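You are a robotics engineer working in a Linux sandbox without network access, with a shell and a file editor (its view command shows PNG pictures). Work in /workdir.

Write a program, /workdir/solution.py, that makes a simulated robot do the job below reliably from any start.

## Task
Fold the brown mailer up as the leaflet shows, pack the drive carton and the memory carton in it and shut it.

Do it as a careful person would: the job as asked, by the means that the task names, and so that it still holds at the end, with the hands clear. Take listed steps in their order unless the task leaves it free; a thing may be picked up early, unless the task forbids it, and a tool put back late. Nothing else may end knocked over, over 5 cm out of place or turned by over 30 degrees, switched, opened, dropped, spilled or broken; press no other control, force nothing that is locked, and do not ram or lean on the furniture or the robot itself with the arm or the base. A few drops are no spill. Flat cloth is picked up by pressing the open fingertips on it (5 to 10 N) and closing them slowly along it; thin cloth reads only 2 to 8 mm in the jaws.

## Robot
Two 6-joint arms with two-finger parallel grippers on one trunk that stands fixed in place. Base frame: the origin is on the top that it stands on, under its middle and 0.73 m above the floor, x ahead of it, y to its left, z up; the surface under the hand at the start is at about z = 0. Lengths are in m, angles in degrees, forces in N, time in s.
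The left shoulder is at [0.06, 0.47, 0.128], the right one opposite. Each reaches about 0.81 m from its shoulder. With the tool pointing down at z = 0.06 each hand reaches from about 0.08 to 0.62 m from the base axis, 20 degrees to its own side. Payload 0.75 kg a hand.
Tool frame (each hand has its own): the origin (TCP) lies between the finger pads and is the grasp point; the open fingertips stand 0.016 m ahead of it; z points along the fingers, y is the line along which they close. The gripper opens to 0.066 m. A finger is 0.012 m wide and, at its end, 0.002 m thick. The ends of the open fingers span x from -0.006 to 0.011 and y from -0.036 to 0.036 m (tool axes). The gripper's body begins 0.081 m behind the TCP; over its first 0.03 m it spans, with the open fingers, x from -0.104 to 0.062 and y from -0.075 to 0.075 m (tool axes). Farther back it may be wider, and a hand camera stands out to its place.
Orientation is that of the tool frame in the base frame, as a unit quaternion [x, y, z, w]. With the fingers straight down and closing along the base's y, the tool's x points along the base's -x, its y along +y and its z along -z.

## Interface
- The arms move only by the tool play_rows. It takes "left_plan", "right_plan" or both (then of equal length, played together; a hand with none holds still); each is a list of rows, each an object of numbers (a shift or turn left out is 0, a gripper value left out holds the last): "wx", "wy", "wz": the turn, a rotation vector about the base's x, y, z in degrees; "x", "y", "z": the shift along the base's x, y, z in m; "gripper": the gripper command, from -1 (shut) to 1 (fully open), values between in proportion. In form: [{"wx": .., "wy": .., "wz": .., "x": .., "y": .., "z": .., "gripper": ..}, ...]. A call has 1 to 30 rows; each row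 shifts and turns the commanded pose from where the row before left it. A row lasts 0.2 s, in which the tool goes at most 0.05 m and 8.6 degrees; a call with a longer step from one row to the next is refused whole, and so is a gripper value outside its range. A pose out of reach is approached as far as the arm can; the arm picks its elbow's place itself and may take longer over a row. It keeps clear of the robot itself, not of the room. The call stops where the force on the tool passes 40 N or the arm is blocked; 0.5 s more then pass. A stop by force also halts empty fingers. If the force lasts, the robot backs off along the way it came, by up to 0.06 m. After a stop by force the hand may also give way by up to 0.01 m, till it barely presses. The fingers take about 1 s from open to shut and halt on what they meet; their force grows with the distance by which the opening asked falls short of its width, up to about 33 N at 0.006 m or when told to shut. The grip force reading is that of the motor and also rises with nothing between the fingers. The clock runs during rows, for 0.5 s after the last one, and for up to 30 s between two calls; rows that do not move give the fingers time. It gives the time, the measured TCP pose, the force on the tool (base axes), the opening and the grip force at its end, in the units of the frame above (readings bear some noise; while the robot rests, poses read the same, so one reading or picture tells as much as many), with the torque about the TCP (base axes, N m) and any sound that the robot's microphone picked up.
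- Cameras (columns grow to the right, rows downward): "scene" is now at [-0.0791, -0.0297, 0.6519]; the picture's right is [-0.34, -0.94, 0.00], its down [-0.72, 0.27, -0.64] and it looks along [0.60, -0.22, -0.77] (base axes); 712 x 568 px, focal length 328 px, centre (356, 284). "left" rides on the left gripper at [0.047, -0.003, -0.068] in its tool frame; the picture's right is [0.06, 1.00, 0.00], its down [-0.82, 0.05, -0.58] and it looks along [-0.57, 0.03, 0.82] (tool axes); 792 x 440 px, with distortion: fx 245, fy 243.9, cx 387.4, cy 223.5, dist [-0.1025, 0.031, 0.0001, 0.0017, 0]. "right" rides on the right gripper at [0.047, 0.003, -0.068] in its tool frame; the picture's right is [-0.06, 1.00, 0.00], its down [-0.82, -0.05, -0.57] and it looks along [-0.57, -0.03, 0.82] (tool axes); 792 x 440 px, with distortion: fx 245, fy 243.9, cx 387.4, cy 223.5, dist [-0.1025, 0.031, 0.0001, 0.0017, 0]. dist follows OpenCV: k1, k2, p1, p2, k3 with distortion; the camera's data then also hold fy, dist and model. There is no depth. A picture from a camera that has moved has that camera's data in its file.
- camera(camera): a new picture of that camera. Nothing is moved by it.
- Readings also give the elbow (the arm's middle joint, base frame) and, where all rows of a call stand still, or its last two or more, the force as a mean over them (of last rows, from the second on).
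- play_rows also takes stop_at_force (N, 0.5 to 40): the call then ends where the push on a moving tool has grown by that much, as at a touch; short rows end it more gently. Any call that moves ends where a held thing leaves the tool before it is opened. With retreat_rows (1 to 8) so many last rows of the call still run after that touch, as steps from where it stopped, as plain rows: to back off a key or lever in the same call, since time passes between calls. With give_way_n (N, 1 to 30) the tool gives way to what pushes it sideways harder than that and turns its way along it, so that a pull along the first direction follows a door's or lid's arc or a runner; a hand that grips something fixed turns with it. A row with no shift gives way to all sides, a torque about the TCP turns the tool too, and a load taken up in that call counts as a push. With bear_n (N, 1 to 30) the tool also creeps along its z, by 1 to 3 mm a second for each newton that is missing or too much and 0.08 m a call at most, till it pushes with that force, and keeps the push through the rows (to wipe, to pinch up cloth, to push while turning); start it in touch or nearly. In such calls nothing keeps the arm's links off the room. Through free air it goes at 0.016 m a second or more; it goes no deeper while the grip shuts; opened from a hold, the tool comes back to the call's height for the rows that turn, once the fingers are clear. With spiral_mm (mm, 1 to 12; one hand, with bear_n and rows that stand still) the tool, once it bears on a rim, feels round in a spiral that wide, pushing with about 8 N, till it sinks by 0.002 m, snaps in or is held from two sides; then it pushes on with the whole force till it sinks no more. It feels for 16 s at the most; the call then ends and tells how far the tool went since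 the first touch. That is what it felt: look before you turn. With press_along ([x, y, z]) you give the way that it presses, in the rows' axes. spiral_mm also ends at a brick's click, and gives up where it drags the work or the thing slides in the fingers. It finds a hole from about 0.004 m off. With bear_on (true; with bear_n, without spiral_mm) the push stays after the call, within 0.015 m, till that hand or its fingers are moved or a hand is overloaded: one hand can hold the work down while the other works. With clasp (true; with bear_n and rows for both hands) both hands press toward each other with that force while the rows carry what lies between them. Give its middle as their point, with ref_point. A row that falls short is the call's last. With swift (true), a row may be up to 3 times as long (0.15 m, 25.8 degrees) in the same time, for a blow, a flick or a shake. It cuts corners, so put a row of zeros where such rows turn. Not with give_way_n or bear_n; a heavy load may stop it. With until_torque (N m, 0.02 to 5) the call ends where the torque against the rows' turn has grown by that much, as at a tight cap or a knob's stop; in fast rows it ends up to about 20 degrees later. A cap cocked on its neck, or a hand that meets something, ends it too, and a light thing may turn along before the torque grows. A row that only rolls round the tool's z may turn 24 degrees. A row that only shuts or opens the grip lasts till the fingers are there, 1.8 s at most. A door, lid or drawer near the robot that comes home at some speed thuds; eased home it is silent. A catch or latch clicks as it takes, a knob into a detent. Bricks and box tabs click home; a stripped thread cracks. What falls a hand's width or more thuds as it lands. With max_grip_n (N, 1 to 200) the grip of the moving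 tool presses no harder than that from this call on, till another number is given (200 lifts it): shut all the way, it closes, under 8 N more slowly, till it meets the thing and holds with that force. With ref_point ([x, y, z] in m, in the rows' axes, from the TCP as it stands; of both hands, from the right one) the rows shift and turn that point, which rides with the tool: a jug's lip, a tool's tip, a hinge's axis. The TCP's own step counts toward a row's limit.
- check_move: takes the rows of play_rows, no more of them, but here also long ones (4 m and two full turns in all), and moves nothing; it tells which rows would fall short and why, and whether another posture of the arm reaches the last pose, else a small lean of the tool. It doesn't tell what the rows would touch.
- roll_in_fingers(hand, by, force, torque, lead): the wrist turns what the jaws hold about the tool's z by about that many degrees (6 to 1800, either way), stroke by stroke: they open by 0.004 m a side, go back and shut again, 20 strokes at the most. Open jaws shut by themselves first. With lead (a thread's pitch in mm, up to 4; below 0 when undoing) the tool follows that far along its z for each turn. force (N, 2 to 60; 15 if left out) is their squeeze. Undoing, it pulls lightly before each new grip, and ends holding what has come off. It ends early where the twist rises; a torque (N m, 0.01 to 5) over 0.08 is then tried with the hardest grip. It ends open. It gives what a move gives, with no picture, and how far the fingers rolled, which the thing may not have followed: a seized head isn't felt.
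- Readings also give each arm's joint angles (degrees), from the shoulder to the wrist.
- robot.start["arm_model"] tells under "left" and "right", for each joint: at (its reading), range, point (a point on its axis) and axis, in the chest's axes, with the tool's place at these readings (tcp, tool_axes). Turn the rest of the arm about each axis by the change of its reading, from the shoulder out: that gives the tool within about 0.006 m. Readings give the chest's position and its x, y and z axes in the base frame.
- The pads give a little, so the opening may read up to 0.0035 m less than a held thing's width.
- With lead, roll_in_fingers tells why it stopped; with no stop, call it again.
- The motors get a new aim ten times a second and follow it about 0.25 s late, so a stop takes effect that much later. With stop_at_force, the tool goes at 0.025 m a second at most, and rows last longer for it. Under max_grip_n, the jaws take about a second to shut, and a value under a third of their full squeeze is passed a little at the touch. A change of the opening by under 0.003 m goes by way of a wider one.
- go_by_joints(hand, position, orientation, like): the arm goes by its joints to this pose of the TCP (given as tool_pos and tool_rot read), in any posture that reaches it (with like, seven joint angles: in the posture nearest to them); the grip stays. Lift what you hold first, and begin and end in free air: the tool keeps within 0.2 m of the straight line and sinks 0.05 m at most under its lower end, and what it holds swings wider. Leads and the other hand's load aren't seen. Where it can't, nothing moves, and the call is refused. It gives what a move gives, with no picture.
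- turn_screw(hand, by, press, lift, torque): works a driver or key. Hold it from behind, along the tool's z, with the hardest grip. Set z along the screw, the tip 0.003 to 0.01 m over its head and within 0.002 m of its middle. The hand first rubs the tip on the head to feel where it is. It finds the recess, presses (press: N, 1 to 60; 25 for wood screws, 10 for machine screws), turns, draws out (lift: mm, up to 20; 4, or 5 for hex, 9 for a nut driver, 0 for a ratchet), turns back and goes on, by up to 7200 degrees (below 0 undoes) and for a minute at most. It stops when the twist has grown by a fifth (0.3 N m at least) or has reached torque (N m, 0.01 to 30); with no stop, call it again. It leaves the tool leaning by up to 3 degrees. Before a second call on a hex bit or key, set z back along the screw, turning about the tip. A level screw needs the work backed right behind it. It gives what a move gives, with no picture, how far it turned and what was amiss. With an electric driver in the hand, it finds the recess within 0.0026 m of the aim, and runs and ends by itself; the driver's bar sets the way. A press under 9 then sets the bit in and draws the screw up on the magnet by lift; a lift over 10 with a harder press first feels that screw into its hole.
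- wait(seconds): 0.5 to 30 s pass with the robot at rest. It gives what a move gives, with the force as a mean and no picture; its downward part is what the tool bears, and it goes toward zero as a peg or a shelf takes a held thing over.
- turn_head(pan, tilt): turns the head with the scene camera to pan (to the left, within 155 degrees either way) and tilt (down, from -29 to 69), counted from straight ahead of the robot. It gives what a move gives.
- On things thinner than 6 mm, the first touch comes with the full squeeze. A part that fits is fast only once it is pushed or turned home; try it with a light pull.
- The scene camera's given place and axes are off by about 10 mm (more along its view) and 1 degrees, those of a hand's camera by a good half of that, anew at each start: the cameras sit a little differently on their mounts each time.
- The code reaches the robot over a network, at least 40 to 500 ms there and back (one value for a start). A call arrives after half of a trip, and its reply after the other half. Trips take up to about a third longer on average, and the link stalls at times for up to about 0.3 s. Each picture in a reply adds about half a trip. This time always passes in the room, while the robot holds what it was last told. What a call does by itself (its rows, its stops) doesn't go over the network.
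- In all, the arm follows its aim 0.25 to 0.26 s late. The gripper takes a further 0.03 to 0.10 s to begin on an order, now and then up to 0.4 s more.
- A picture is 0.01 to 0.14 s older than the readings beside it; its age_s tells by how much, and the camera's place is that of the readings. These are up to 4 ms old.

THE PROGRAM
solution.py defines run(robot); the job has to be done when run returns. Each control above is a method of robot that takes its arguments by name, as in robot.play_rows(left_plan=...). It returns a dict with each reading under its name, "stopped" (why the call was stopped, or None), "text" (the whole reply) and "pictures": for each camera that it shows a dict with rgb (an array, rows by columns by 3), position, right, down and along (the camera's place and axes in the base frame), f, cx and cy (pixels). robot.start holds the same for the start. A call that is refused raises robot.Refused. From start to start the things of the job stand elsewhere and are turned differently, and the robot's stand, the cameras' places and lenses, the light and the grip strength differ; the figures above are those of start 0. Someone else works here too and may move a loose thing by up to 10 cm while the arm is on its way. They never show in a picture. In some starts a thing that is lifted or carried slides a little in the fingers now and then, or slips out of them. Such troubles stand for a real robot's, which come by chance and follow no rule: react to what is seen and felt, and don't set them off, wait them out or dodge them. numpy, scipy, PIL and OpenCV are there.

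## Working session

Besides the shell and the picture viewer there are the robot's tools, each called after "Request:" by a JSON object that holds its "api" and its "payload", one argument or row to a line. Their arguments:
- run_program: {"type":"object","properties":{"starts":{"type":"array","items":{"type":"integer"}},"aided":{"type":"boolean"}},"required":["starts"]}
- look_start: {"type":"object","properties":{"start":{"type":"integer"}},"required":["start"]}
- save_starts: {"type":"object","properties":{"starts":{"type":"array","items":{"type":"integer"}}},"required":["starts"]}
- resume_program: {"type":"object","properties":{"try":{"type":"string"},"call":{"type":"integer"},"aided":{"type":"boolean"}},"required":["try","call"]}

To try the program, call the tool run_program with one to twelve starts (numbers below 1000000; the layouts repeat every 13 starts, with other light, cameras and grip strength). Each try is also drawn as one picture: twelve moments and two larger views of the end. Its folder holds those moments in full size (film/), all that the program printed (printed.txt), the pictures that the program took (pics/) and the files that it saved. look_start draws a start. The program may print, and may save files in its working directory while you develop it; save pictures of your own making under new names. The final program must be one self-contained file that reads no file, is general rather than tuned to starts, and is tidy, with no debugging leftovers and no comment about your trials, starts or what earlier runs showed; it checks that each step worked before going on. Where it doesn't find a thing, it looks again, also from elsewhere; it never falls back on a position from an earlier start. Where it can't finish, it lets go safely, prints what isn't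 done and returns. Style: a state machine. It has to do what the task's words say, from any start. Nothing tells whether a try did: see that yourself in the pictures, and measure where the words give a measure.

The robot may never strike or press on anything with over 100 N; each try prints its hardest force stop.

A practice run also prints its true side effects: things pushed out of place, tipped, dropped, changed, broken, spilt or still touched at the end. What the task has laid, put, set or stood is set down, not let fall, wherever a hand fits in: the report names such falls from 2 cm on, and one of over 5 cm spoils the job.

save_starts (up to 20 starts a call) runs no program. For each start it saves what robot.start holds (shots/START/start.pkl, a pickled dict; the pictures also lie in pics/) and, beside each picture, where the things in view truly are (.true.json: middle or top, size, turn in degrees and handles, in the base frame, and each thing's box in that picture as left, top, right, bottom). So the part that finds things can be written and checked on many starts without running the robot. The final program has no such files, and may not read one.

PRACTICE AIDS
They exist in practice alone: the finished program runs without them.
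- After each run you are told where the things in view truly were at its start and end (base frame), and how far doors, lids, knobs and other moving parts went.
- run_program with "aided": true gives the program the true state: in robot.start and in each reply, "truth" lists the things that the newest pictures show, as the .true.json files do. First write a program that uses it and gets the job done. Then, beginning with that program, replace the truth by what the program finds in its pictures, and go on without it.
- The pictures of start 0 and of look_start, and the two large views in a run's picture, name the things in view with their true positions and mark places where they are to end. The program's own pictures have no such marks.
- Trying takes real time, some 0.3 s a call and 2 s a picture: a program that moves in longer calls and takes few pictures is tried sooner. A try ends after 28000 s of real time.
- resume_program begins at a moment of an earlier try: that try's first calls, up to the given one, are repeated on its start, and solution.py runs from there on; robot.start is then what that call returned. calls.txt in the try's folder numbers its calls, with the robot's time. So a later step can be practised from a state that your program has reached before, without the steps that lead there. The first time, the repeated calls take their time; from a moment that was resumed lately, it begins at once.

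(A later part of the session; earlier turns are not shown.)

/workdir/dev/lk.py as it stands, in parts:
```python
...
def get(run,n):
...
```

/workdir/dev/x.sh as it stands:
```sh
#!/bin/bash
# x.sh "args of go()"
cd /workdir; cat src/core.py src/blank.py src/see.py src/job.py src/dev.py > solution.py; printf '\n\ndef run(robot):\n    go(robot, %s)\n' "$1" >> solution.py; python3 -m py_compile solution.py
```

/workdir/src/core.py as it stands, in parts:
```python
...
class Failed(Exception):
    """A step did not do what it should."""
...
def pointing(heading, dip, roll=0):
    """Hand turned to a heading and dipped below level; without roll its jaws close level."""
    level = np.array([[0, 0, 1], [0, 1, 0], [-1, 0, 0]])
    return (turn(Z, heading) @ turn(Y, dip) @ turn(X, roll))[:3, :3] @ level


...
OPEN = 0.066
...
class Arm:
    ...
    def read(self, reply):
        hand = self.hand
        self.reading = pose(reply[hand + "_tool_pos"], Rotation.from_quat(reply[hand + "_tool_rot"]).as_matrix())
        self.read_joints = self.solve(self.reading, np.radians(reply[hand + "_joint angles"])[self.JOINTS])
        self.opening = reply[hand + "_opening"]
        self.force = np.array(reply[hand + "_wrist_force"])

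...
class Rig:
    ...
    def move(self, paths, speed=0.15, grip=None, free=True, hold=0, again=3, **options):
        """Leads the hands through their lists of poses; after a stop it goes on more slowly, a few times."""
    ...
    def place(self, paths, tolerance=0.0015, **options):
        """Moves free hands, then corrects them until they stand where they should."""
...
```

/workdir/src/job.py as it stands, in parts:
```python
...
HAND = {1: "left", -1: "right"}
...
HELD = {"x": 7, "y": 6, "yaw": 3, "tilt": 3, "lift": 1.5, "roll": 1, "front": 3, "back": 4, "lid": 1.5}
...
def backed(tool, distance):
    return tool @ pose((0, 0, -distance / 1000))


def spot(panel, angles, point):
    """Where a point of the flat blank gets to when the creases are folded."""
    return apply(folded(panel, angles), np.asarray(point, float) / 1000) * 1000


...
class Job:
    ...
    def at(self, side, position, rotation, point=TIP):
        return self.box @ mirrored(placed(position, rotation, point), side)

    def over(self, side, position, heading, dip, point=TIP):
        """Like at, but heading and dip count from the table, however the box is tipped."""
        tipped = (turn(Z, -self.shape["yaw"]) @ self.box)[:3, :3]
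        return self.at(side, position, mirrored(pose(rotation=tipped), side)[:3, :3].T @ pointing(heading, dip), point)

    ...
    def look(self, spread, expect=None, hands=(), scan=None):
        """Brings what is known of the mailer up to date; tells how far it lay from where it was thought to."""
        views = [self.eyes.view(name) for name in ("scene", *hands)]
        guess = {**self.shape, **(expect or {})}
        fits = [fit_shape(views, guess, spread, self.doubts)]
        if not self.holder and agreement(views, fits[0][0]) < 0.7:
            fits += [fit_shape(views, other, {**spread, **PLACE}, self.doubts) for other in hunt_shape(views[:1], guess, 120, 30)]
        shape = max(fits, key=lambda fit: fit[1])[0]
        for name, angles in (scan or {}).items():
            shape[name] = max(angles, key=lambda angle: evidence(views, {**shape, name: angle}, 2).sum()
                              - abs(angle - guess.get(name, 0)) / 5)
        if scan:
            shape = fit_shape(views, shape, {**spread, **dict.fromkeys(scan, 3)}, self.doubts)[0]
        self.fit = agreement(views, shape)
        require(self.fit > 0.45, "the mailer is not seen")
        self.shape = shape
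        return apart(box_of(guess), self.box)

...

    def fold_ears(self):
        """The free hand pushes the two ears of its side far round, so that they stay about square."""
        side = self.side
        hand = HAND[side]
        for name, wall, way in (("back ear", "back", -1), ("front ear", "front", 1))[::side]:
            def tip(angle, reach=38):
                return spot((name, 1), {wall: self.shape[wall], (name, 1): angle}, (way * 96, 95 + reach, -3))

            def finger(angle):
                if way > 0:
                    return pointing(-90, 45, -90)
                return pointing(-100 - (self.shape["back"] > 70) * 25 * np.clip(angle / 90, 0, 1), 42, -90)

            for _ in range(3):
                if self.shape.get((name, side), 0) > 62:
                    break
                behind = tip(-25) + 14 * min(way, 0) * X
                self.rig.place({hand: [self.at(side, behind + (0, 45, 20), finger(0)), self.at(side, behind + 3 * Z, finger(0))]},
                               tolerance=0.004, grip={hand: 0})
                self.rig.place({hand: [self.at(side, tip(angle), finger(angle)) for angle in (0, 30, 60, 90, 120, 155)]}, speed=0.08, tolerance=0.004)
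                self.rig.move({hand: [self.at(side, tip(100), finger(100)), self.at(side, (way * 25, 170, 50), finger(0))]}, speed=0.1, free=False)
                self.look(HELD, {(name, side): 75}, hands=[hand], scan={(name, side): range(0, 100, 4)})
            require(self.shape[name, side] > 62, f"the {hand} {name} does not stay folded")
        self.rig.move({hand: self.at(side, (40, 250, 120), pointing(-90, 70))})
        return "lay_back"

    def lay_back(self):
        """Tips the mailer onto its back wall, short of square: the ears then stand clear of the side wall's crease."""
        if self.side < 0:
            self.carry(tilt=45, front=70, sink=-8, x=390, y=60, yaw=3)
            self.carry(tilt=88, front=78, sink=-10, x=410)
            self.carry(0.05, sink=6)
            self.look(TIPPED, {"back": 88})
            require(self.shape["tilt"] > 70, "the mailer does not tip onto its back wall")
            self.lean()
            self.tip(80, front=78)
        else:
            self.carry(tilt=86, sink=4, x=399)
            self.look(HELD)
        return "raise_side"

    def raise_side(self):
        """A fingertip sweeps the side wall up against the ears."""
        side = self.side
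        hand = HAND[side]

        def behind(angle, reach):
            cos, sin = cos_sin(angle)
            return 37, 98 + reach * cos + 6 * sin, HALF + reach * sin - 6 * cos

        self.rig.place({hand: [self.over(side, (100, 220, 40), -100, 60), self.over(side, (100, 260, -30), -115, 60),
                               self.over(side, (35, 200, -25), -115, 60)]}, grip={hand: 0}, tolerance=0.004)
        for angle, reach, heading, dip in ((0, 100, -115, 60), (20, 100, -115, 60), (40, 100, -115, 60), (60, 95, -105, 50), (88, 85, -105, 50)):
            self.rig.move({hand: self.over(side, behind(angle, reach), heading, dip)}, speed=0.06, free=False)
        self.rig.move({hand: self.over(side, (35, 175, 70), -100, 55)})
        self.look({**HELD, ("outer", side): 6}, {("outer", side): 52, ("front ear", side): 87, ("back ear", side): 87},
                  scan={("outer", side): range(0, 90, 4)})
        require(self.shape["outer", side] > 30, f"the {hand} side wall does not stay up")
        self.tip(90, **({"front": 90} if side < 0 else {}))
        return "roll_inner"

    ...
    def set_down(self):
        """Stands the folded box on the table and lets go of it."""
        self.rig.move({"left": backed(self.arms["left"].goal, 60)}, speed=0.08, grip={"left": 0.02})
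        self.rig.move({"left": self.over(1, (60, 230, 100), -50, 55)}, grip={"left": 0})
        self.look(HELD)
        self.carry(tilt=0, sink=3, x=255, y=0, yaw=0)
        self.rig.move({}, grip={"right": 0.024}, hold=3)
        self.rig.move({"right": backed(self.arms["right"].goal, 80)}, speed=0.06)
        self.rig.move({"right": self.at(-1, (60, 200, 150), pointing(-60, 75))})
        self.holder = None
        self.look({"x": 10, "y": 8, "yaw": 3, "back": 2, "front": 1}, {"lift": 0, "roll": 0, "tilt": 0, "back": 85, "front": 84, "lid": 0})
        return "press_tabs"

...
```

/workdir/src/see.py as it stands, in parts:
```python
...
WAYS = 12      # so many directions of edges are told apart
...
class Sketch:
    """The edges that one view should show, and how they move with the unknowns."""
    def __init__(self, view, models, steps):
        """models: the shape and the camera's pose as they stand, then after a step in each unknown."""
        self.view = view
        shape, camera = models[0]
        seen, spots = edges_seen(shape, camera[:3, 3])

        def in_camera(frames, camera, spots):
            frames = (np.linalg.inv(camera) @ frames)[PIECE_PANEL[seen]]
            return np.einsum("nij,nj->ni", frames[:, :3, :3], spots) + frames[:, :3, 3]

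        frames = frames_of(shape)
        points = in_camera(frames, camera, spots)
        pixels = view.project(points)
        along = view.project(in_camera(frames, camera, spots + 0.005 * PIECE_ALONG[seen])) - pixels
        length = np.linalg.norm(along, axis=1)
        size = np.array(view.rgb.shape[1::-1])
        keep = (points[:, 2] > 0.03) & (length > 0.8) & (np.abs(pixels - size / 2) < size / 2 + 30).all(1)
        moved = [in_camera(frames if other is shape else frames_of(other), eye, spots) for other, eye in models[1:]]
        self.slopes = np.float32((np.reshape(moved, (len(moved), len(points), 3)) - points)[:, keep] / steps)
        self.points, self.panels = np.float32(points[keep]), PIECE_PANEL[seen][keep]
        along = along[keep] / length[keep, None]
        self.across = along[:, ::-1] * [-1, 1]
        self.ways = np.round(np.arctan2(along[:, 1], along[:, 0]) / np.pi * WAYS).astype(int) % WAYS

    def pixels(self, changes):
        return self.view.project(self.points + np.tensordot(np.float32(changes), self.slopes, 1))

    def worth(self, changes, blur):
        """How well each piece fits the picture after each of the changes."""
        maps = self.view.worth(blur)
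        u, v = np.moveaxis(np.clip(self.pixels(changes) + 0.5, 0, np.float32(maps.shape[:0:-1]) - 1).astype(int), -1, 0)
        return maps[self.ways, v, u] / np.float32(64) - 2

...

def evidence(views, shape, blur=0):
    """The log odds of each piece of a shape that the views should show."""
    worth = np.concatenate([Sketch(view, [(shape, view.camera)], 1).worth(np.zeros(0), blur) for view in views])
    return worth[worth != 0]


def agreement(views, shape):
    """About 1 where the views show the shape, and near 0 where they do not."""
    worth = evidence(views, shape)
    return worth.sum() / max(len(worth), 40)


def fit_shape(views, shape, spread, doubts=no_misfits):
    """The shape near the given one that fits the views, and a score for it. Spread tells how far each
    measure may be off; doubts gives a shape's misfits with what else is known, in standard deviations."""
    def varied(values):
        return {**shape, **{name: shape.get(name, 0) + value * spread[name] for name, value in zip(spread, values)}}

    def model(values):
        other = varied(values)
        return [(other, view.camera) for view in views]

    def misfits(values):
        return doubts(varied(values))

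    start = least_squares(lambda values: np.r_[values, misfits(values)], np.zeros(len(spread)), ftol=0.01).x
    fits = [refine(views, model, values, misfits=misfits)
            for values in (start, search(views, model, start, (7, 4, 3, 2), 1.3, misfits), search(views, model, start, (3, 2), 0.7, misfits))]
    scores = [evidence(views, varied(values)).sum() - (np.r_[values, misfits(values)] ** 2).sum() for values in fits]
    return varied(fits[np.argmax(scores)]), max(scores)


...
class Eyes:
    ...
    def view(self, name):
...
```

View /workdir/pics/a.png

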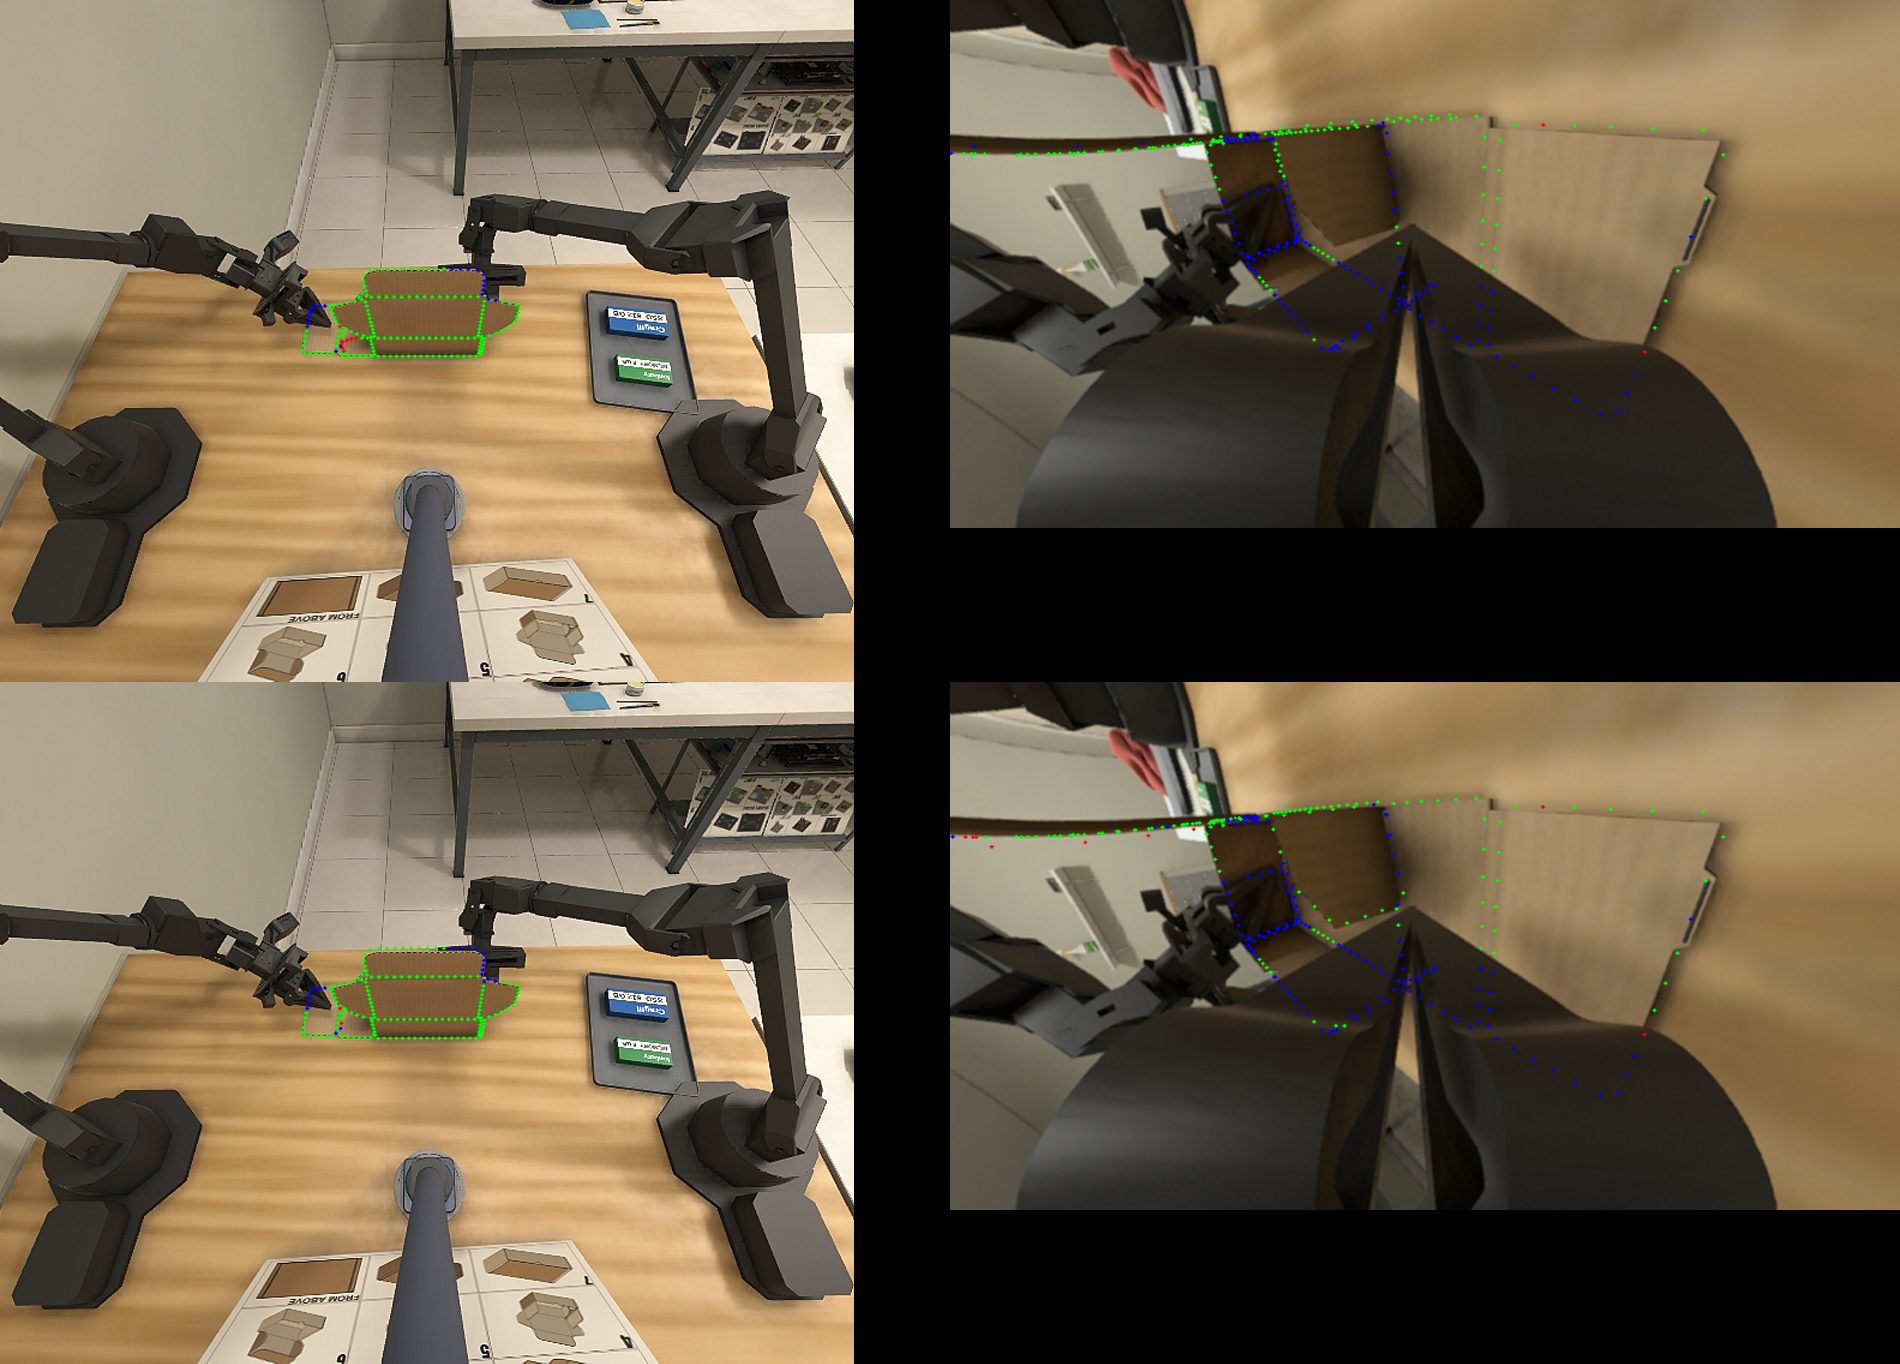

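```bash
cd /workdir && python3 - <<'E'
import re
p='src/see.py'; s=open(p).read()
s=s.replace("""        self.ways = np.round(np.arctan2(along[:, 1], along[:, 0]) / np.pi * WAYS).astype(int) % WAYS
""","""        self.ways = np.round(np.arctan2(along[:, 1], along[:, 0]) / np.pi * WAYS).astype(int) % WAYS
        beside, ahead = (np.abs(pixels[keep] @ way.T - (pixels[keep] * way).sum(1)) for way in (self.across, along))
        self.shares = 1 / np.float32((beside < 2.5) & (ahead < 1.1 * length[keep]) & (np.abs(along @ along.T) > 0.95)).sum(1)
""")
s=s.replace('''        """How well each piece fits the picture after each of the changes."""''','''        """How well each piece fits the picture after each of the changes; pieces that coincide share their worth."""''')
s=s.replace("return maps[self.ways, v, u] / np.float32(64) - 2","return (maps[self.ways, v, u] / np.float32(64) - 2) * self.shares")
s=s.replace('''def evidence(views, shape, blur=0):
    """The log odds of each piece of a shape that the views should show."""
    worth = np.concatenate([Sketch(view, [(shape, view.camera)], 1).worth(np.zeros(0), blur) for view in views])
    return worth[worth != 0]


def agreement(views, shape):
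    """About 1 where the views show the shape, and near 0 where they do not."""
    worth = evidence(views, shape)
    return worth.sum() / max(len(worth), 40)
''','''def evidence(views, shape, blur=0):
    """The log odds that the views show a shape."""
    return sum(Sketch(view, [(shape, view.camera)], 1).worth(np.zeros(0), blur).sum() for view in views)


def agreement(views, shape):
    """About 1 where the views show the shape, and near 0 where they do not."""
    drawn = [Sketch(view, [(shape, view.camera)], 1) for view in views]
    count = sum(sketch.shares[sketch.worth(np.zeros(0), 0) != 0].sum() for sketch in drawn)
    return evidence(views, shape) / max(count, 35)
''')
s=s.replace("evidence(views, varied(values)).sum()","evidence(views, varied(values))")
open(p,'w').write(s)
p='src/job.py'; s=open(p).read()
s=s.replace("""max(angles, key=lambda angle: evidence(views, {**shape, name: angle}, 2).sum()
                              - abs(angle - guess.get(name, 0)) / 5)""","""max(angles, key=lambda angle: evidence(views, {**shape, name: angle}, 2) - abs(angle - guess.get(name, 0)) / 10)""")
open(p,'w').write(s)
E
sed -i 's/S.evidence(\[v\],{\*\*d\[.shape.\],name:a},2).sum()/S.evidence([v],{**d["shape"],name:a},2)/' dev/lk.py; cat dev/vt.py | head -20; for c in 94 102 172 178 183 189; do python3 dev/lk.py 082 $c | cut -c1-330; done
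```

```text
"""vision test helpers"""
import sys,pickle,glob,json,time,types,numpy as np,cv2
np.set_printoptions(precision=1,suppress=True,linewidth=200)
S=types.ModuleType('S'); exec(''.join(open('/workdir/src/%s.py'%n).read() for n in ('core','blank','see')),S.__dict__)
LAY=[(.326,.081,8.4),(.221,.018,-32.1),(.324,.054,-15.9),(.349,.031,18.6),(.24,.087,3.2),(.293,.042,18.6),(.252,.035,38.6),(.337,.013,11.5),(.331,.002,-7.7),(.237,.065,24.6),(.331,.054,-2.5),(.255,.075,-20.2),(.215,.014,13.2)]
def load(f):
    c=json.load(open(f[:-4]+'.json')); c['rgb']=cv2.imread(f)[...,::-1].copy(); return c
def draw(view,shape,scale=2,box=None,camera=None):
    im=cv2.resize(view.rgb,None,fx=scale,fy=scale,interpolation=cv2.INTER_CUBIC); sk=S.Sketch(view,[(shape,view.camera if camera is None else camera)],1); w=sk.worth(np.zeros(0),0)
    for p,x in zip(view.project(sk.points),w): cv2.circle(im,tuple(np.int32((p+.5)*scale*16-8).tolist()),20,(0,255,0) if x>.1 else (255,0,0) if x<-.1 else (0,0,255),-1,cv2.LINE_AA,4)
    return im if box is None else im[int(box[1]*scale):int(box[3]*scale),int(box[0]*scale):int(box[2]*scale)]
def mont(ims,cols):
    h=max(i.shape[0] for i in ims); w=max(i.shape[1] for i in ims); W=np.zeros((h*((len(ims)+cols-1)//cols),w*cols,3),np.uint8)
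    for j,im in enumerate(ims): W[h*(j//cols):h*(j//cols)+im.shape[0],w*(j%cols):w*(j%cols)+im.shape[1]]=im if im.ndim==3 else im[...,None]
    cv2.imwrite('/workdir/pics/a.png',W[...,::-1])
def nudged(cam,v): return S.pose(cam[:3,3]+v[:3],S.spin(v[3:])@cam[:3,:3])
NAMES={'front wall':'front','back wall':'back','lid':'lid','tuck flap':'flap'}
for w,sd in (('left',-1),('right',1)):
    for a,b in (('inner wall','inner'),('wall top','top'),('outer wall','outer'),('front ear','front ear'),('back ear','back ear'),('lid wing','wing')): NAMES[w+' '+a]=(b,sd)
def shape_of(truth,last={}):
fold_ears+21 fit 1.1774324 true 1.1794475
('front ear', -1) [(0, 343), (4, 343), (8, 341), (12, 338), (16, 338), (20, 338), (24, 338), (28, 337), (32, 336), (36, 338), (40, 338), (44, 339), (48, 338), (52, 339), (56, 344), (60, 346), (64, 347), (68, 349), (72, 353), (76, 352), (80, 352), (84, 347), (88, 343), (92, 341), (96, 342)]
('front ear', -1) [(0, 127), (4, 128), (8, 132), (12, 135), (16, 137), (20, 136), (24, 139), (28, 139), (32, 137), (36, 131), (40, 128), (44, 127), (48, 126), (52, 127), (56, 127), (60, 125), (64, 127), (68, 129), (72, 129), (76, 131), (80, 134), (84, 138), (88, 135), (92, 134), (96, 136)]
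fold_ears+21 fit 1.180541 true 1.1736436
('back ear', -1) [(0, 338), (4, 339), (8, 337), (12, 338), (16, 338), (20, 338), (24, 336), (28, 336), (32, 337), (36, 338), (40, 339), (44, 339), (48, 340), (52, 342), (56, 342), (60, 343), (64, 345), (68, 351), (72, 352), (76, 355), (80, 351), (84, 345), (88, 340), (92, 337), (96, 339)]
('back ear', -1) [(0, 148), (4, 146), (8, 145), (12, 147), (16, 148), (20, 154), (24, 157), (28, 158), (32, 158), (36, 155), (40, 152), (44, 155), (48, 156), (52, 154), (56, 153), (60, 153), (64, 156), (68, 158), (72, 163), (76, 165), (80, 161), (84, 155), (88, 152), (92, 149), (96, 146)]
fold_ears+21 fit 1.1215085 true 1.125801
('back ear', 1) [(0, 185), (4, 185), (8, 186), (12, 188), (16, 191), (20, 191), (24, 195), (28, 192), (32, 193), (36, 193), (40, 191), (44, 191), (48, 191), (52, 191), (56, 191), (60, 187), (64, 185), (68, 185), (72, 185), (76, 185), (80, 185), (84, 185), (88, 185), (92, 185), (96, 185)]
('back ear', 1) [(0, 95), (4, 88), (8, 84), (12, 82), (16, 82), (20, 84), (24, 83), (28, 84), (32, 84), (36, 85), (40, 86), (44, 86), (48, 88), (52, 89), (56, 90), (60, 90), (64, 91), (68, 90), (72, 89), (76, 86), (80, 84), (84, 84), (88, 83), (92, 82), (96, 82)]
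fold_ears+21 fit 1.1213088 true 1.1627817
('back ear', 1) [(0, 191), (4, 191), (8, 192), (12, 194), (16, 196), (20, 196), (24, 200), (28, 200), (32, 200), (36, 200), (40, 198), (44, 197), (48, 197), (52, 197), (56, 196), (60, 194), (64, 191), (68, 190), (72, 190), (76, 191), (80, 191), (84, 191), (88, 191), (92, 191), (96, 191)]
('back ear', 1) [(0, 99), (4, 87), (8, 81), (12, 81), (16, 82), (20, 82), (24, 82), (28, 83), (32, 83), (36, 82), (40, 83), (44, 83), (48, 85), (52, 87), (56, 88), (60, 89), (64, 88), (68, 89), (72, 88), (76, 86), (80, 84), (84, 82), (88, 81), (92, 80), (96, 79)]
fold_ears+21 fit 1.1789702 true 1.0697509
('back ear', 1) [(0, 185), (4, 186), (8, 187), (12, 188), (16, 191), (20, 191), (24, 195), (28, 194), (32, 194), (36, 194), (40, 193), (44, 192), (48, 192), (52, 192), (56, 191), (60, 188), (64, 187), (68, 185), (72, 185), (76, 186), (80, 186), (84, 186), (88, 186), (92, 186), (96, 186)]
('back ear', 1) [(0, 101), (4, 91), (8, 90), (12, 91), (16, 92), (20, 90), (24, 90), (28, 91), (32, 92), (36, 93), (40, 93), (44, 93), (48, 95), (52, 96), (56, 98), (60, 99), (64, 98), (68, 98), (72, 100), (76, 99), (80, 99), (84, 95), (88, 103), (92, 104), (96, 103)]
fold_ears+21 fit 1.1412126 true 1.152567
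('front ear', 1) [(0, 188), (4, 188), (8, 188), (12, 187), (16, 188), (20, 188), (24, 187), (28, 187), (32, 188), (36, 188), (40, 188), (44, 189), (48, 188), (52, 188), (56, 189), (60, 187), (64, 186), (68, 186), (72, 186), (76, 186), (80, 186), (84, 186), (88, 186), (92, 186), (96, 186)]
('front ear', 1) [(0, 76), (4, 77), (8, 77), (12, 78), (16, 80), (20, 81), (24, 83), (28, 88), (32, 87), (36, 87), (40, 82), (44, 81), (48, 79), (52, 79), (56, 81), (60, 82), (64, 83), (68, 82), (72, 85), (76, 88), (80, 90), (84, 89), (88, 92), (92, 90), (96, 86)]
```

```bash
cd /workdir && stat -c '%y %n' runs/082_start8/ck_* runs/082_start8/log.txt | cut -c12-19,36- ; free -m; cat dev/dry.py
```

```text
23:10:30 runs/082_start8/ck_103.pkl
23:11:05 runs/082_start8/ck_117.pkl
23:11:35 runs/082_start8/ck_128.pkl
23:12:58 runs/082_start8/ck_157.pkl
23:13:31 runs/082_start8/ck_166.pkl
23:15:15 runs/082_start8/ck_190.pkl
23:15:26 runs/082_start8/ck_193.pkl
23:16:05 runs/082_start8/ck_204.pkl
23:17:43 runs/082_start8/ck_232.pkl
23:08:00 runs/082_start8/ck_66.pkl
23:08:17 runs/082_start8/ck_73.pkl
23:09:25 runs/082_start8/ck_88.pkl
23:17:53 runs/082_start8/log.txt
               total        used        free      shared  buff/cache   available
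Mem:            3987         344        3538          13         324        3642
Swap:              0           0           0
#!/usr/bin/env python3
"""dry run of solution.py on a perfect robot: reach, wrist singularity, hand clearance"""
import sys,os,pickle,glob,numpy as np
from scipy.spatial.transform import Rotation as Rot
os.makedirs('/tmp/dry',exist_ok=True); os.chdir('/tmp/dry'); sys.path.insert(0,'/workdir')
import solution as S
def hull(op):
    h=op/2
    parts=[]
    for s in (-1,1):
        parts.append(np.array([(x,s*y,z) for z,xs,ys in ((.016,(-.003,.009),(h,h+.002)),(-.06,(-.028,.028),(h,h+.034))) for x in xs for y in ys]))
    box=lambda xs,ys,zs: np.array([(x,y,z) for x in xs for y in ys for z in zs])
    parts+=[box((-.02,.02),(-.075,.075),(-.072,-.108)),box((-.125,-.07),(-.023,.023),(-.08,-.135)),box((.03,.062),(-.012,.012),(-.06,-.09)),box((-.035,.035),(-.035,.035),(-.108,-.26))]
    return parts
def cloud(op):
    u=np.linspace(0,1,5); W=np.array([[a*b*c for a in (1-i,i) for b in (1-j,j) for c in (1-k,k)] for i in u for j in u for k in u])
    return np.concatenate([W@p for p in hull(op)])
from scipy.spatial import cKDTree
PN=['f-','f+','rail','d405','cam','wrist']
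import cv2
G=[(i,(x/1e3,y/1e3,.0015)) for i,p in enumerate(S.PANELS.values()) for x in range(-294,123,5) for y in range(-230,231,5) if cv2.pointPolygonTest(np.float32(p[3]),(x,y),False)>=0]
GP=np.array([g[0] for g in G]); GX=np.array([g[1] for g in G])
class Dry:
    Refused=RuntimeError
    def __init__(s): s.start=pickle.load(open('/workdir/shots/8/start.pkl','rb')); s.rig=None
    def __getattr__(s,n): return lambda **a: dict(text='',stopped=None,pictures={a.get('camera'):None})
def call(self,name,**a):
    self.n+=1
    if name=='play_rows':
        rows={h:a.get(h+'_plan') for h in S.HANDS}; n=max(len(r or []) for r in rows.values()); pitch={}; extra=set(); Fr=S.frames_of(self.job.shape); tree=cKDTree(np.einsum('nij,nj->ni',Fr[GP,:3,:3],GX)+Fr[GP,:3,3]); gap=1; low={}
        for h in S.HANDS:
            arm=self.arms[h]
            if not hasattr(arm,'sim'): arm.sim=arm.reading.copy()
        for i in range(n):
            C={}
            for h in S.HANDS:
                arm=self.arms[h]
                if rows[h]:
                    r=rows[h][i]; g=lambda *k: np.array([r.get(x,0.) for x in k])
                    arm.sim=S.pose(arm.sim[:3,3]+g('x','y','z'),S.spin(np.radians(g('wx','wy','wz')))@arm.sim[:3,:3])
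                    if 'gripper' in r: arm.opening=(r['gripper']+1)/2*.066
                    arm.read_joints=arm.solve(arm.sim,arm.read_joints); arm.reading=arm.chain(arm.read_joints)[0]
                    pitch[h]=min(pitch.get(h,999),abs(np.degrees(arm.read_joints[4])))
                C[h]=S.apply(arm.tool,cloud(arm.opening)); low[h]=min(low.get(h,1),C[h][250:,2].min())
            if self.job.holder: self.arms[self.job.holder].force=np.array([0,0,1.2*self.job.sink])
            for h in S.HANDS:
                if rows[h]:
                    dp=(np.hypot(C[h][:,0],C[h][:,1])-.03).min()
                    if dp<.025: extra.add('%s post'%h)
                    if self.job.state in ('fold_ears','raise_side','roll_inner','press_tabs','pack','fold_wings','fold_flap','shut_lid','grip_front') and h!=self.job.holder or S.where().startswith('park'):
                        d,j=tree.query(C[h][250:]); k=d.argmin()
                        if d[k]<.007: extra.add('%s.%s/%s'%(h[0],PN[2+k//125],S.short(list(S.PANELS)[GP[j[k]]])))
            d,j=cKDTree(C['left']).query(C['right']); k=d.argmin()
            if d[k]<gap: gap=d[k]; who='L.%s/R.%s row %d/%d'%(PN[j[k]//125],PN[k//125],i,n)
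        w=sorted(extra)
        for h in pitch:
            arm=self.arms[h]; q=np.degrees(arm.read_joints); m=np.minimum(q-np.degrees(arm.range[:,0]),np.degrees(arm.range[:,1])-q)
            if pitch[h]<14: w.append('%s pitch %.0f'%(h,pitch[h]))
            if m.min()<5 or q[2]>165: w.append('%s limit %s'%(h,q.round()))
            if low[h]<.012: w.append('%s body low %.0f'%(h,low[h]*1e3))
        if gap<float(os.environ.get('GAP',.02)): w.append('gap %.0f %s'%(gap*1e3,who))
        if w: S.log(self.n,'WARN',S.where(),*w)
    return dict(text='',stopped=None,pictures={a.get('camera'):None})
S.DevRig.call=call; S.Arm.FRICTION=S.Arm.FRICTION*0; S.require=lambda c,p:None
LAY=dict(x=331,y=2,yaw=-7.7) if len(sys.argv)<3 else dict(zip(('x','y','yaw'),map(float,sys.argv[2:5])))
S.Eyes.view=lambda s,n: type('V',(),{})(); S.Eyes.register=lambda *a:0; S.Eyes.calibrate=lambda s,v,b:dict(LAY); S.hunt_shape=lambda *a:[dict(LAY)]; S.agreement=lambda *a:1
S.find_carton=lambda v,c,*a: S.on_table(*{'d':(.315,-.391),'m':(.216,-.375)}[c.name[0]],81)
S.DevJob.save=lambda s:None
_l=S.DevJob.load.__func__
def load(cls,*a):
    g=_l(cls,*a)
    for arm in g.arms.values(): arm.command=arm.reading; arm.lag=arm.lag*0; arm.aim=arm.joints
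    return g
S.DevJob.load=classmethod(load)
S.run(Dry()); print(open('log.txt').read() if sys.argv[1:2]==['v'] else ''.join(l for l in open('log.txt') if 'WARN' in l or 'PRINT' in l) or 'ok')
```

```bash
cd /workdir && python3 - <<'E'
p='src/job.py'; s=open(p).read()
a=s.index("    def fold_ears(self):"); b=s.index("    def lay_back(self):")
s=s[:a]+'''    def fold_ears(self):
        """The free hand pushes the two ears of its side far round, so that they stay about square."""
        side = self.side
        ears = [("back ear", side), ("front ear", side)][::side]
        for _ in range(3):
            for ear in ears:
                if self.shape.get(ear, 0) < 60:
                    self.push_ear(ear[0])
            self.rig.move({HAND[side]: self.at(side, (0, 205, 75), pointing(-90, 80))}, grip={HAND[side]: OPEN}, hold=2)
            self.look(HELD, dict.fromkeys(ears, 78), hands=[HAND[side]], scan=dict.fromkeys(ears, range(0, 100, 4)))
            if min(self.shape[ear] for ear in ears) >= 60:
                self.rig.move({HAND[side]: self.at(side, (40, 250, 120), pointing(-90, 70))}, grip={HAND[side]: 0})
                return "lay_back"
        raise Failed(f"the ears on the {HAND[side]} do not stay folded")

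    def push_ear(self, name):
        side, hand = self.side, HAND[self.side]
        wall, way = ("front", 1) if name == "front ear" else ("back", -1)

        def tip(angle):
            return spot((name, 1), {wall: self.shape[wall], (name, 1): angle}, (way * 96, 133, -3))

        def finger(angle):
            swing = 25 * np.clip(angle / 90, 0, 1) * (self.shape["back"] > 70)
            return pointing(-90, 45, -90) if way > 0 else pointing(-100 - swing, 42, -90)

        behind = tip(-25) + 14 * min(way, 0) * X
        self.rig.place({hand: [self.at(side, behind + (0, 45, 20), finger(0)), self.at(side, behind + 3 * Z, finger(0))]},
                       tolerance=0.004, grip={hand: 0})
        self.rig.place({hand: [self.at(side, tip(angle), finger(angle)) for angle in (0, 30, 60, 90, 120, 155)]}, speed=0.08, tolerance=0.004)
        self.rig.move({hand: [self.at(side, tip(100), finger(100)), self.at(side, (way * 25, 170, 50), finger(0))]}, speed=0.1, free=False)

'''+s[b:]
s=s.replace('''        for angle, reach, heading, dip in ((0, 100, -115, 60), (20, 100, -115, 60), (40, 100, -115, 60), (60, 95, -105, 50), (88, 85, -105, 50)):
            self.rig.move({hand: self.over(side, behind(angle, reach), heading, dip)}, speed=0.06, free=False)
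''','''        self.rig.move({hand: [self.over(side, behind(angle, reach), heading, dip) for angle, reach, heading, dip in (
            (0, 100, -115, 60), (20, 100, -115, 60), (40, 100, -115, 60), (60, 95, -105, 50), (88, 85, -105, 50))]}, speed=0.06, free=False)
''')
s=s.replace('''        self.rig.move({"left": backed(self.arms["left"].goal, 60)}, speed=0.08, grip={"left": 0.02})
        self.rig.move({"left": self.over(1, (60, 230, 100), -50, 55)}, grip={"left": 0})
''','''        self.rig.move({"left": self.over(1, (15, 98, 90), -5, 30)}, speed=0.08, grip={"left": 0.024})
        self.rig.move({"left": [self.over(1, (25, 150, 100), -20, 40), self.over(1, (60, 230, 100), -50, 55)]}, grip={"left": 0})
''')
open(p,'w').write(s)
E
dev/x.sh "verbose=('set_down','press_tabs','fold_wings','fold_flap','shut_lid')"; GAP=.02 python3 dev/dry.py
```

```text
12 WARN align+16 left pitch 13
32 WARN grip_front+5 l.cam/l.fe
33 WARN grip_front+6 l.cam/l.fe
36 WARN raise_back+7 right body low 10
62 WARN roll_inner+6 right pitch 14
65 WARN roll_inner+13 gap 13 L.d405/R.rail row 5/6
66 WARN roll_inner+15 gap 10 L.d405/R.rail row 1/5
67 WARN roll_inner+16 gap 9 L.d405/R.rail row 7/8
68 WARN seat_tabs+3 gap 9 L.d405/R.rail row 0/5
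69 WARN seat_tabs+4 gap 9 L.d405/R.rail row 0/5
70 WARN seat_tabs+6 gap 3 L.d405/R.wrist row 6/10
71 WARN seat_tabs+8 gap 9 L.d405/R.rail row 2/6
72 WARN hand_over+2 gap 15 L.d405/R.rail row 0/2
79 WARN push_ear+14 l.cam/l.w l.rail/l.w
100 WARN seat_tabs+6 gap 10 L.rail/R.rail row 7/10
101 WARN seat_tabs+8 gap 18 L.rail/R.rail row 0/6
148 WARN fold_wings+7 gap 17 L.d405/R.d405 row 2/3
149 WARN fold_wings+8 gap 17 L.d405/R.d405 row 0/5
150 WARN fold_wings+13 gap 9 L.d405/R.d405 row 4/23
151 WARN fold_wings+13 gap 14 L.rail/R.rail row 5/16
153 WARN leave_wing+4 left limit [  43.   52.   51.   46.  123. -129.]
159 WARN leave_wing+4 right limit [  43.   52.   51.   46.  123. -129.]
168 WARN shut_lid+9 l.rail/Flap
169 WARN shut_lid+11 gap 19 L.d405/R.d405 row 3/4
170 WARN shut_lid+12 r.rail/Lid gap 20 L.d405/R.d405 row 0/3
172 WARN shut_lid+14 gap 16 L.d405/R.d405 row 5/11
173 WARN shut_lid+15 gap 17 L.d405/R.d405 row 4/5
```

```bash
cd /workdir && tail -5 runs/082_start8/calls.txt | cut -c1-150
```

```text
231 443.0 s play_rows
232 443.2 s camera
233 444.9 s play_rows
234 446.2 s play_rows
235 447.4 s play_rows
```

Request:
{"api": "resume_program", "payload": {
  "try": "082_start8",
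  "call": 232,
  "aided": true
}}

```text
start 8: the program ran to its end; ended at 445 s after 2 calls; force stops 4, the hardest at 47 N; side effects: none; picture: runs/083_start8/film.png
truly, at the start (base frame, m): brown mailer middle [0.331, 0.002, 0.002], turned 82.0 degrees; drive carton middle [0.315, -0.391, 0.013], turned 81.0 degrees; brown mailer inside top [0.327, 0.003, 0.003], turned 82.0 degrees; memory carton middle [0.216, -0.375, 0.013], turned 81.0 degrees; order tray middle [0.266, -0.383, 0.006], turned 81.0 degrees; brown mailer right inner wall middle [0.357, 0.2, 0.002], turned to 0.0 degrees (shut 90.0, open 0.0); brown mailer left inner wall middle [0.304, -0.195, 0.002], turned to 0.0 degrees (shut 90.0, open 0.0); brown mailer left wall top middle [0.309, -0.161, 0.002], turned to 0.0 degrees (shut 90.0, open 0.0); brown mailer right wall top middle [0.353, 0.166, 0.002], turned to 0.0 degrees (shut 90.0, open 0.0); brown mailer left outer wall middle [0.313, -0.127, 0.002], turned to -0.0 degrees (shut 90.0, open 0.0); brown mailer right outer wall middle [0.348, 0.131, 0.002], turned to -0.0 degrees (shut 90.0, open 0.0); brown mailer left front ear middle [0.403, -0.13, 0.002], turned to -0.0 degrees (shut 90.0, open 0.0); brown mailer right front ear middle [0.435, 0.11, 0.002], turned to -0.0 degrees (shut 90.0, open 0.0); brown mailer right back ear middle [0.259, 0.134, 0.002], turned to 0.0 degrees (shut 90.0, open 0.0); brown mailer left back ear middle [0.226, -0.106, 0.002], turned to 0.0 degrees (shut 90.0, open 0.0)
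truly, at the end (base frame, m): brown mailer middle [0.37, 0.236, 0.025], turned 80.0 degrees; drive carton middle [0.315, -0.391, 0.013], turned 81.0 degrees; brown mailer inside top [0.366, 0.237, 0.026], turned 80.0 degrees; memory carton middle [0.216, -0.375, 0.013], turned 81.0 degrees; brown mailer left inner wall middle [0.336, 0.052, 0.042], turned to 0.9 degrees (shut 90.0, open 0.0); brown mailer left wall top middle [0.341, 0.082, 0.028], turned to 0.8 degrees (shut 90.0, open 0.0); brown mailer left outer wall middle [0.347, 0.114, 0.014], turned to 36.9 degrees (shut 90.0, open 0.0); brown mailer left back ear middle [0.291, 0.142, 0.04], turned to 78.6 degrees (shut 90.0, open 0.0); brown mailer left lid wing middle [0.209, 0.135, 0.086], turned to 0.8 degrees (shut 90.0, open 0.0); brown mailer left front ear middle [0.433, 0.121, 0.032], turned to 84.2 degrees (shut 90.0, open 0.0); order tray middle [0.266, -0.383, 0.006], turned 81.0 degrees; brown mailer back wall middle [0.29, 0.246, 0.047], turned to 47.7 degrees (shut 90.0, open 0.0); brown mailer lid middle [0.228, 0.241, 0.111], turned to 0.2 degrees (shut 90.0, open 0.0); brown mailer tuck flap middle [0.17, 0.236, 0.173], turned to 1.3 degrees (shut 90.0, open 0.0); brown mailer front wall middle [0.458, 0.219, 0.031], turned to 11.2 degrees (shut 90.0, open 0.0); brown mailer right front ear middle [0.472, 0.324, 0.075], turned to 43.6 degrees (shut 90.0, open 0.0)
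truly, parts that move: brown mailer right inner wall turns from 90 (shut) to 0 (open) degrees: 0 at the start, -1.4 to 1.1 on the way, 0.9 at the end; brown mailer left inner wall turns from 90 (shut) to 0 (open) degrees: 0 at the start, -8.2 to 8.9 on the way, 0.9 at the end; brown mailer left wall top turns from 90 (shut) to 0 (open) degrees: 0 at the start, -10.9 to 10.3 on the way, 0.8 at the end; brown mailer right wall top turns from 90 (shut) to 0 (open) degrees: 0 at the start, -1.4 to 1.4 on the way, 0.9 at the end; brown mailer left outer wall turns from 90 (shut) to 0 (open) degrees: -0 at the start, -0.4 to 86.2 on the way, 36.9 at the end; brown mailer right outer wall turns from 90 (shut) to 0 (open) degrees: -0 at the start, -81.5 to 2.4 on the way, -34.9 at the end; brown mailer left front ear turns from 90 (shut) to 0 (open) degrees: -0 at the start, -0.9 to 166.1 on the way, 84.2 at the end; brown mailer right front ear turns from 90 (shut) to 0 (open) degrees: -0 at the start, -0 to 44.2 on the way, 43.6 at the end
raise_side: a hand does not get where it should: out of reach
```

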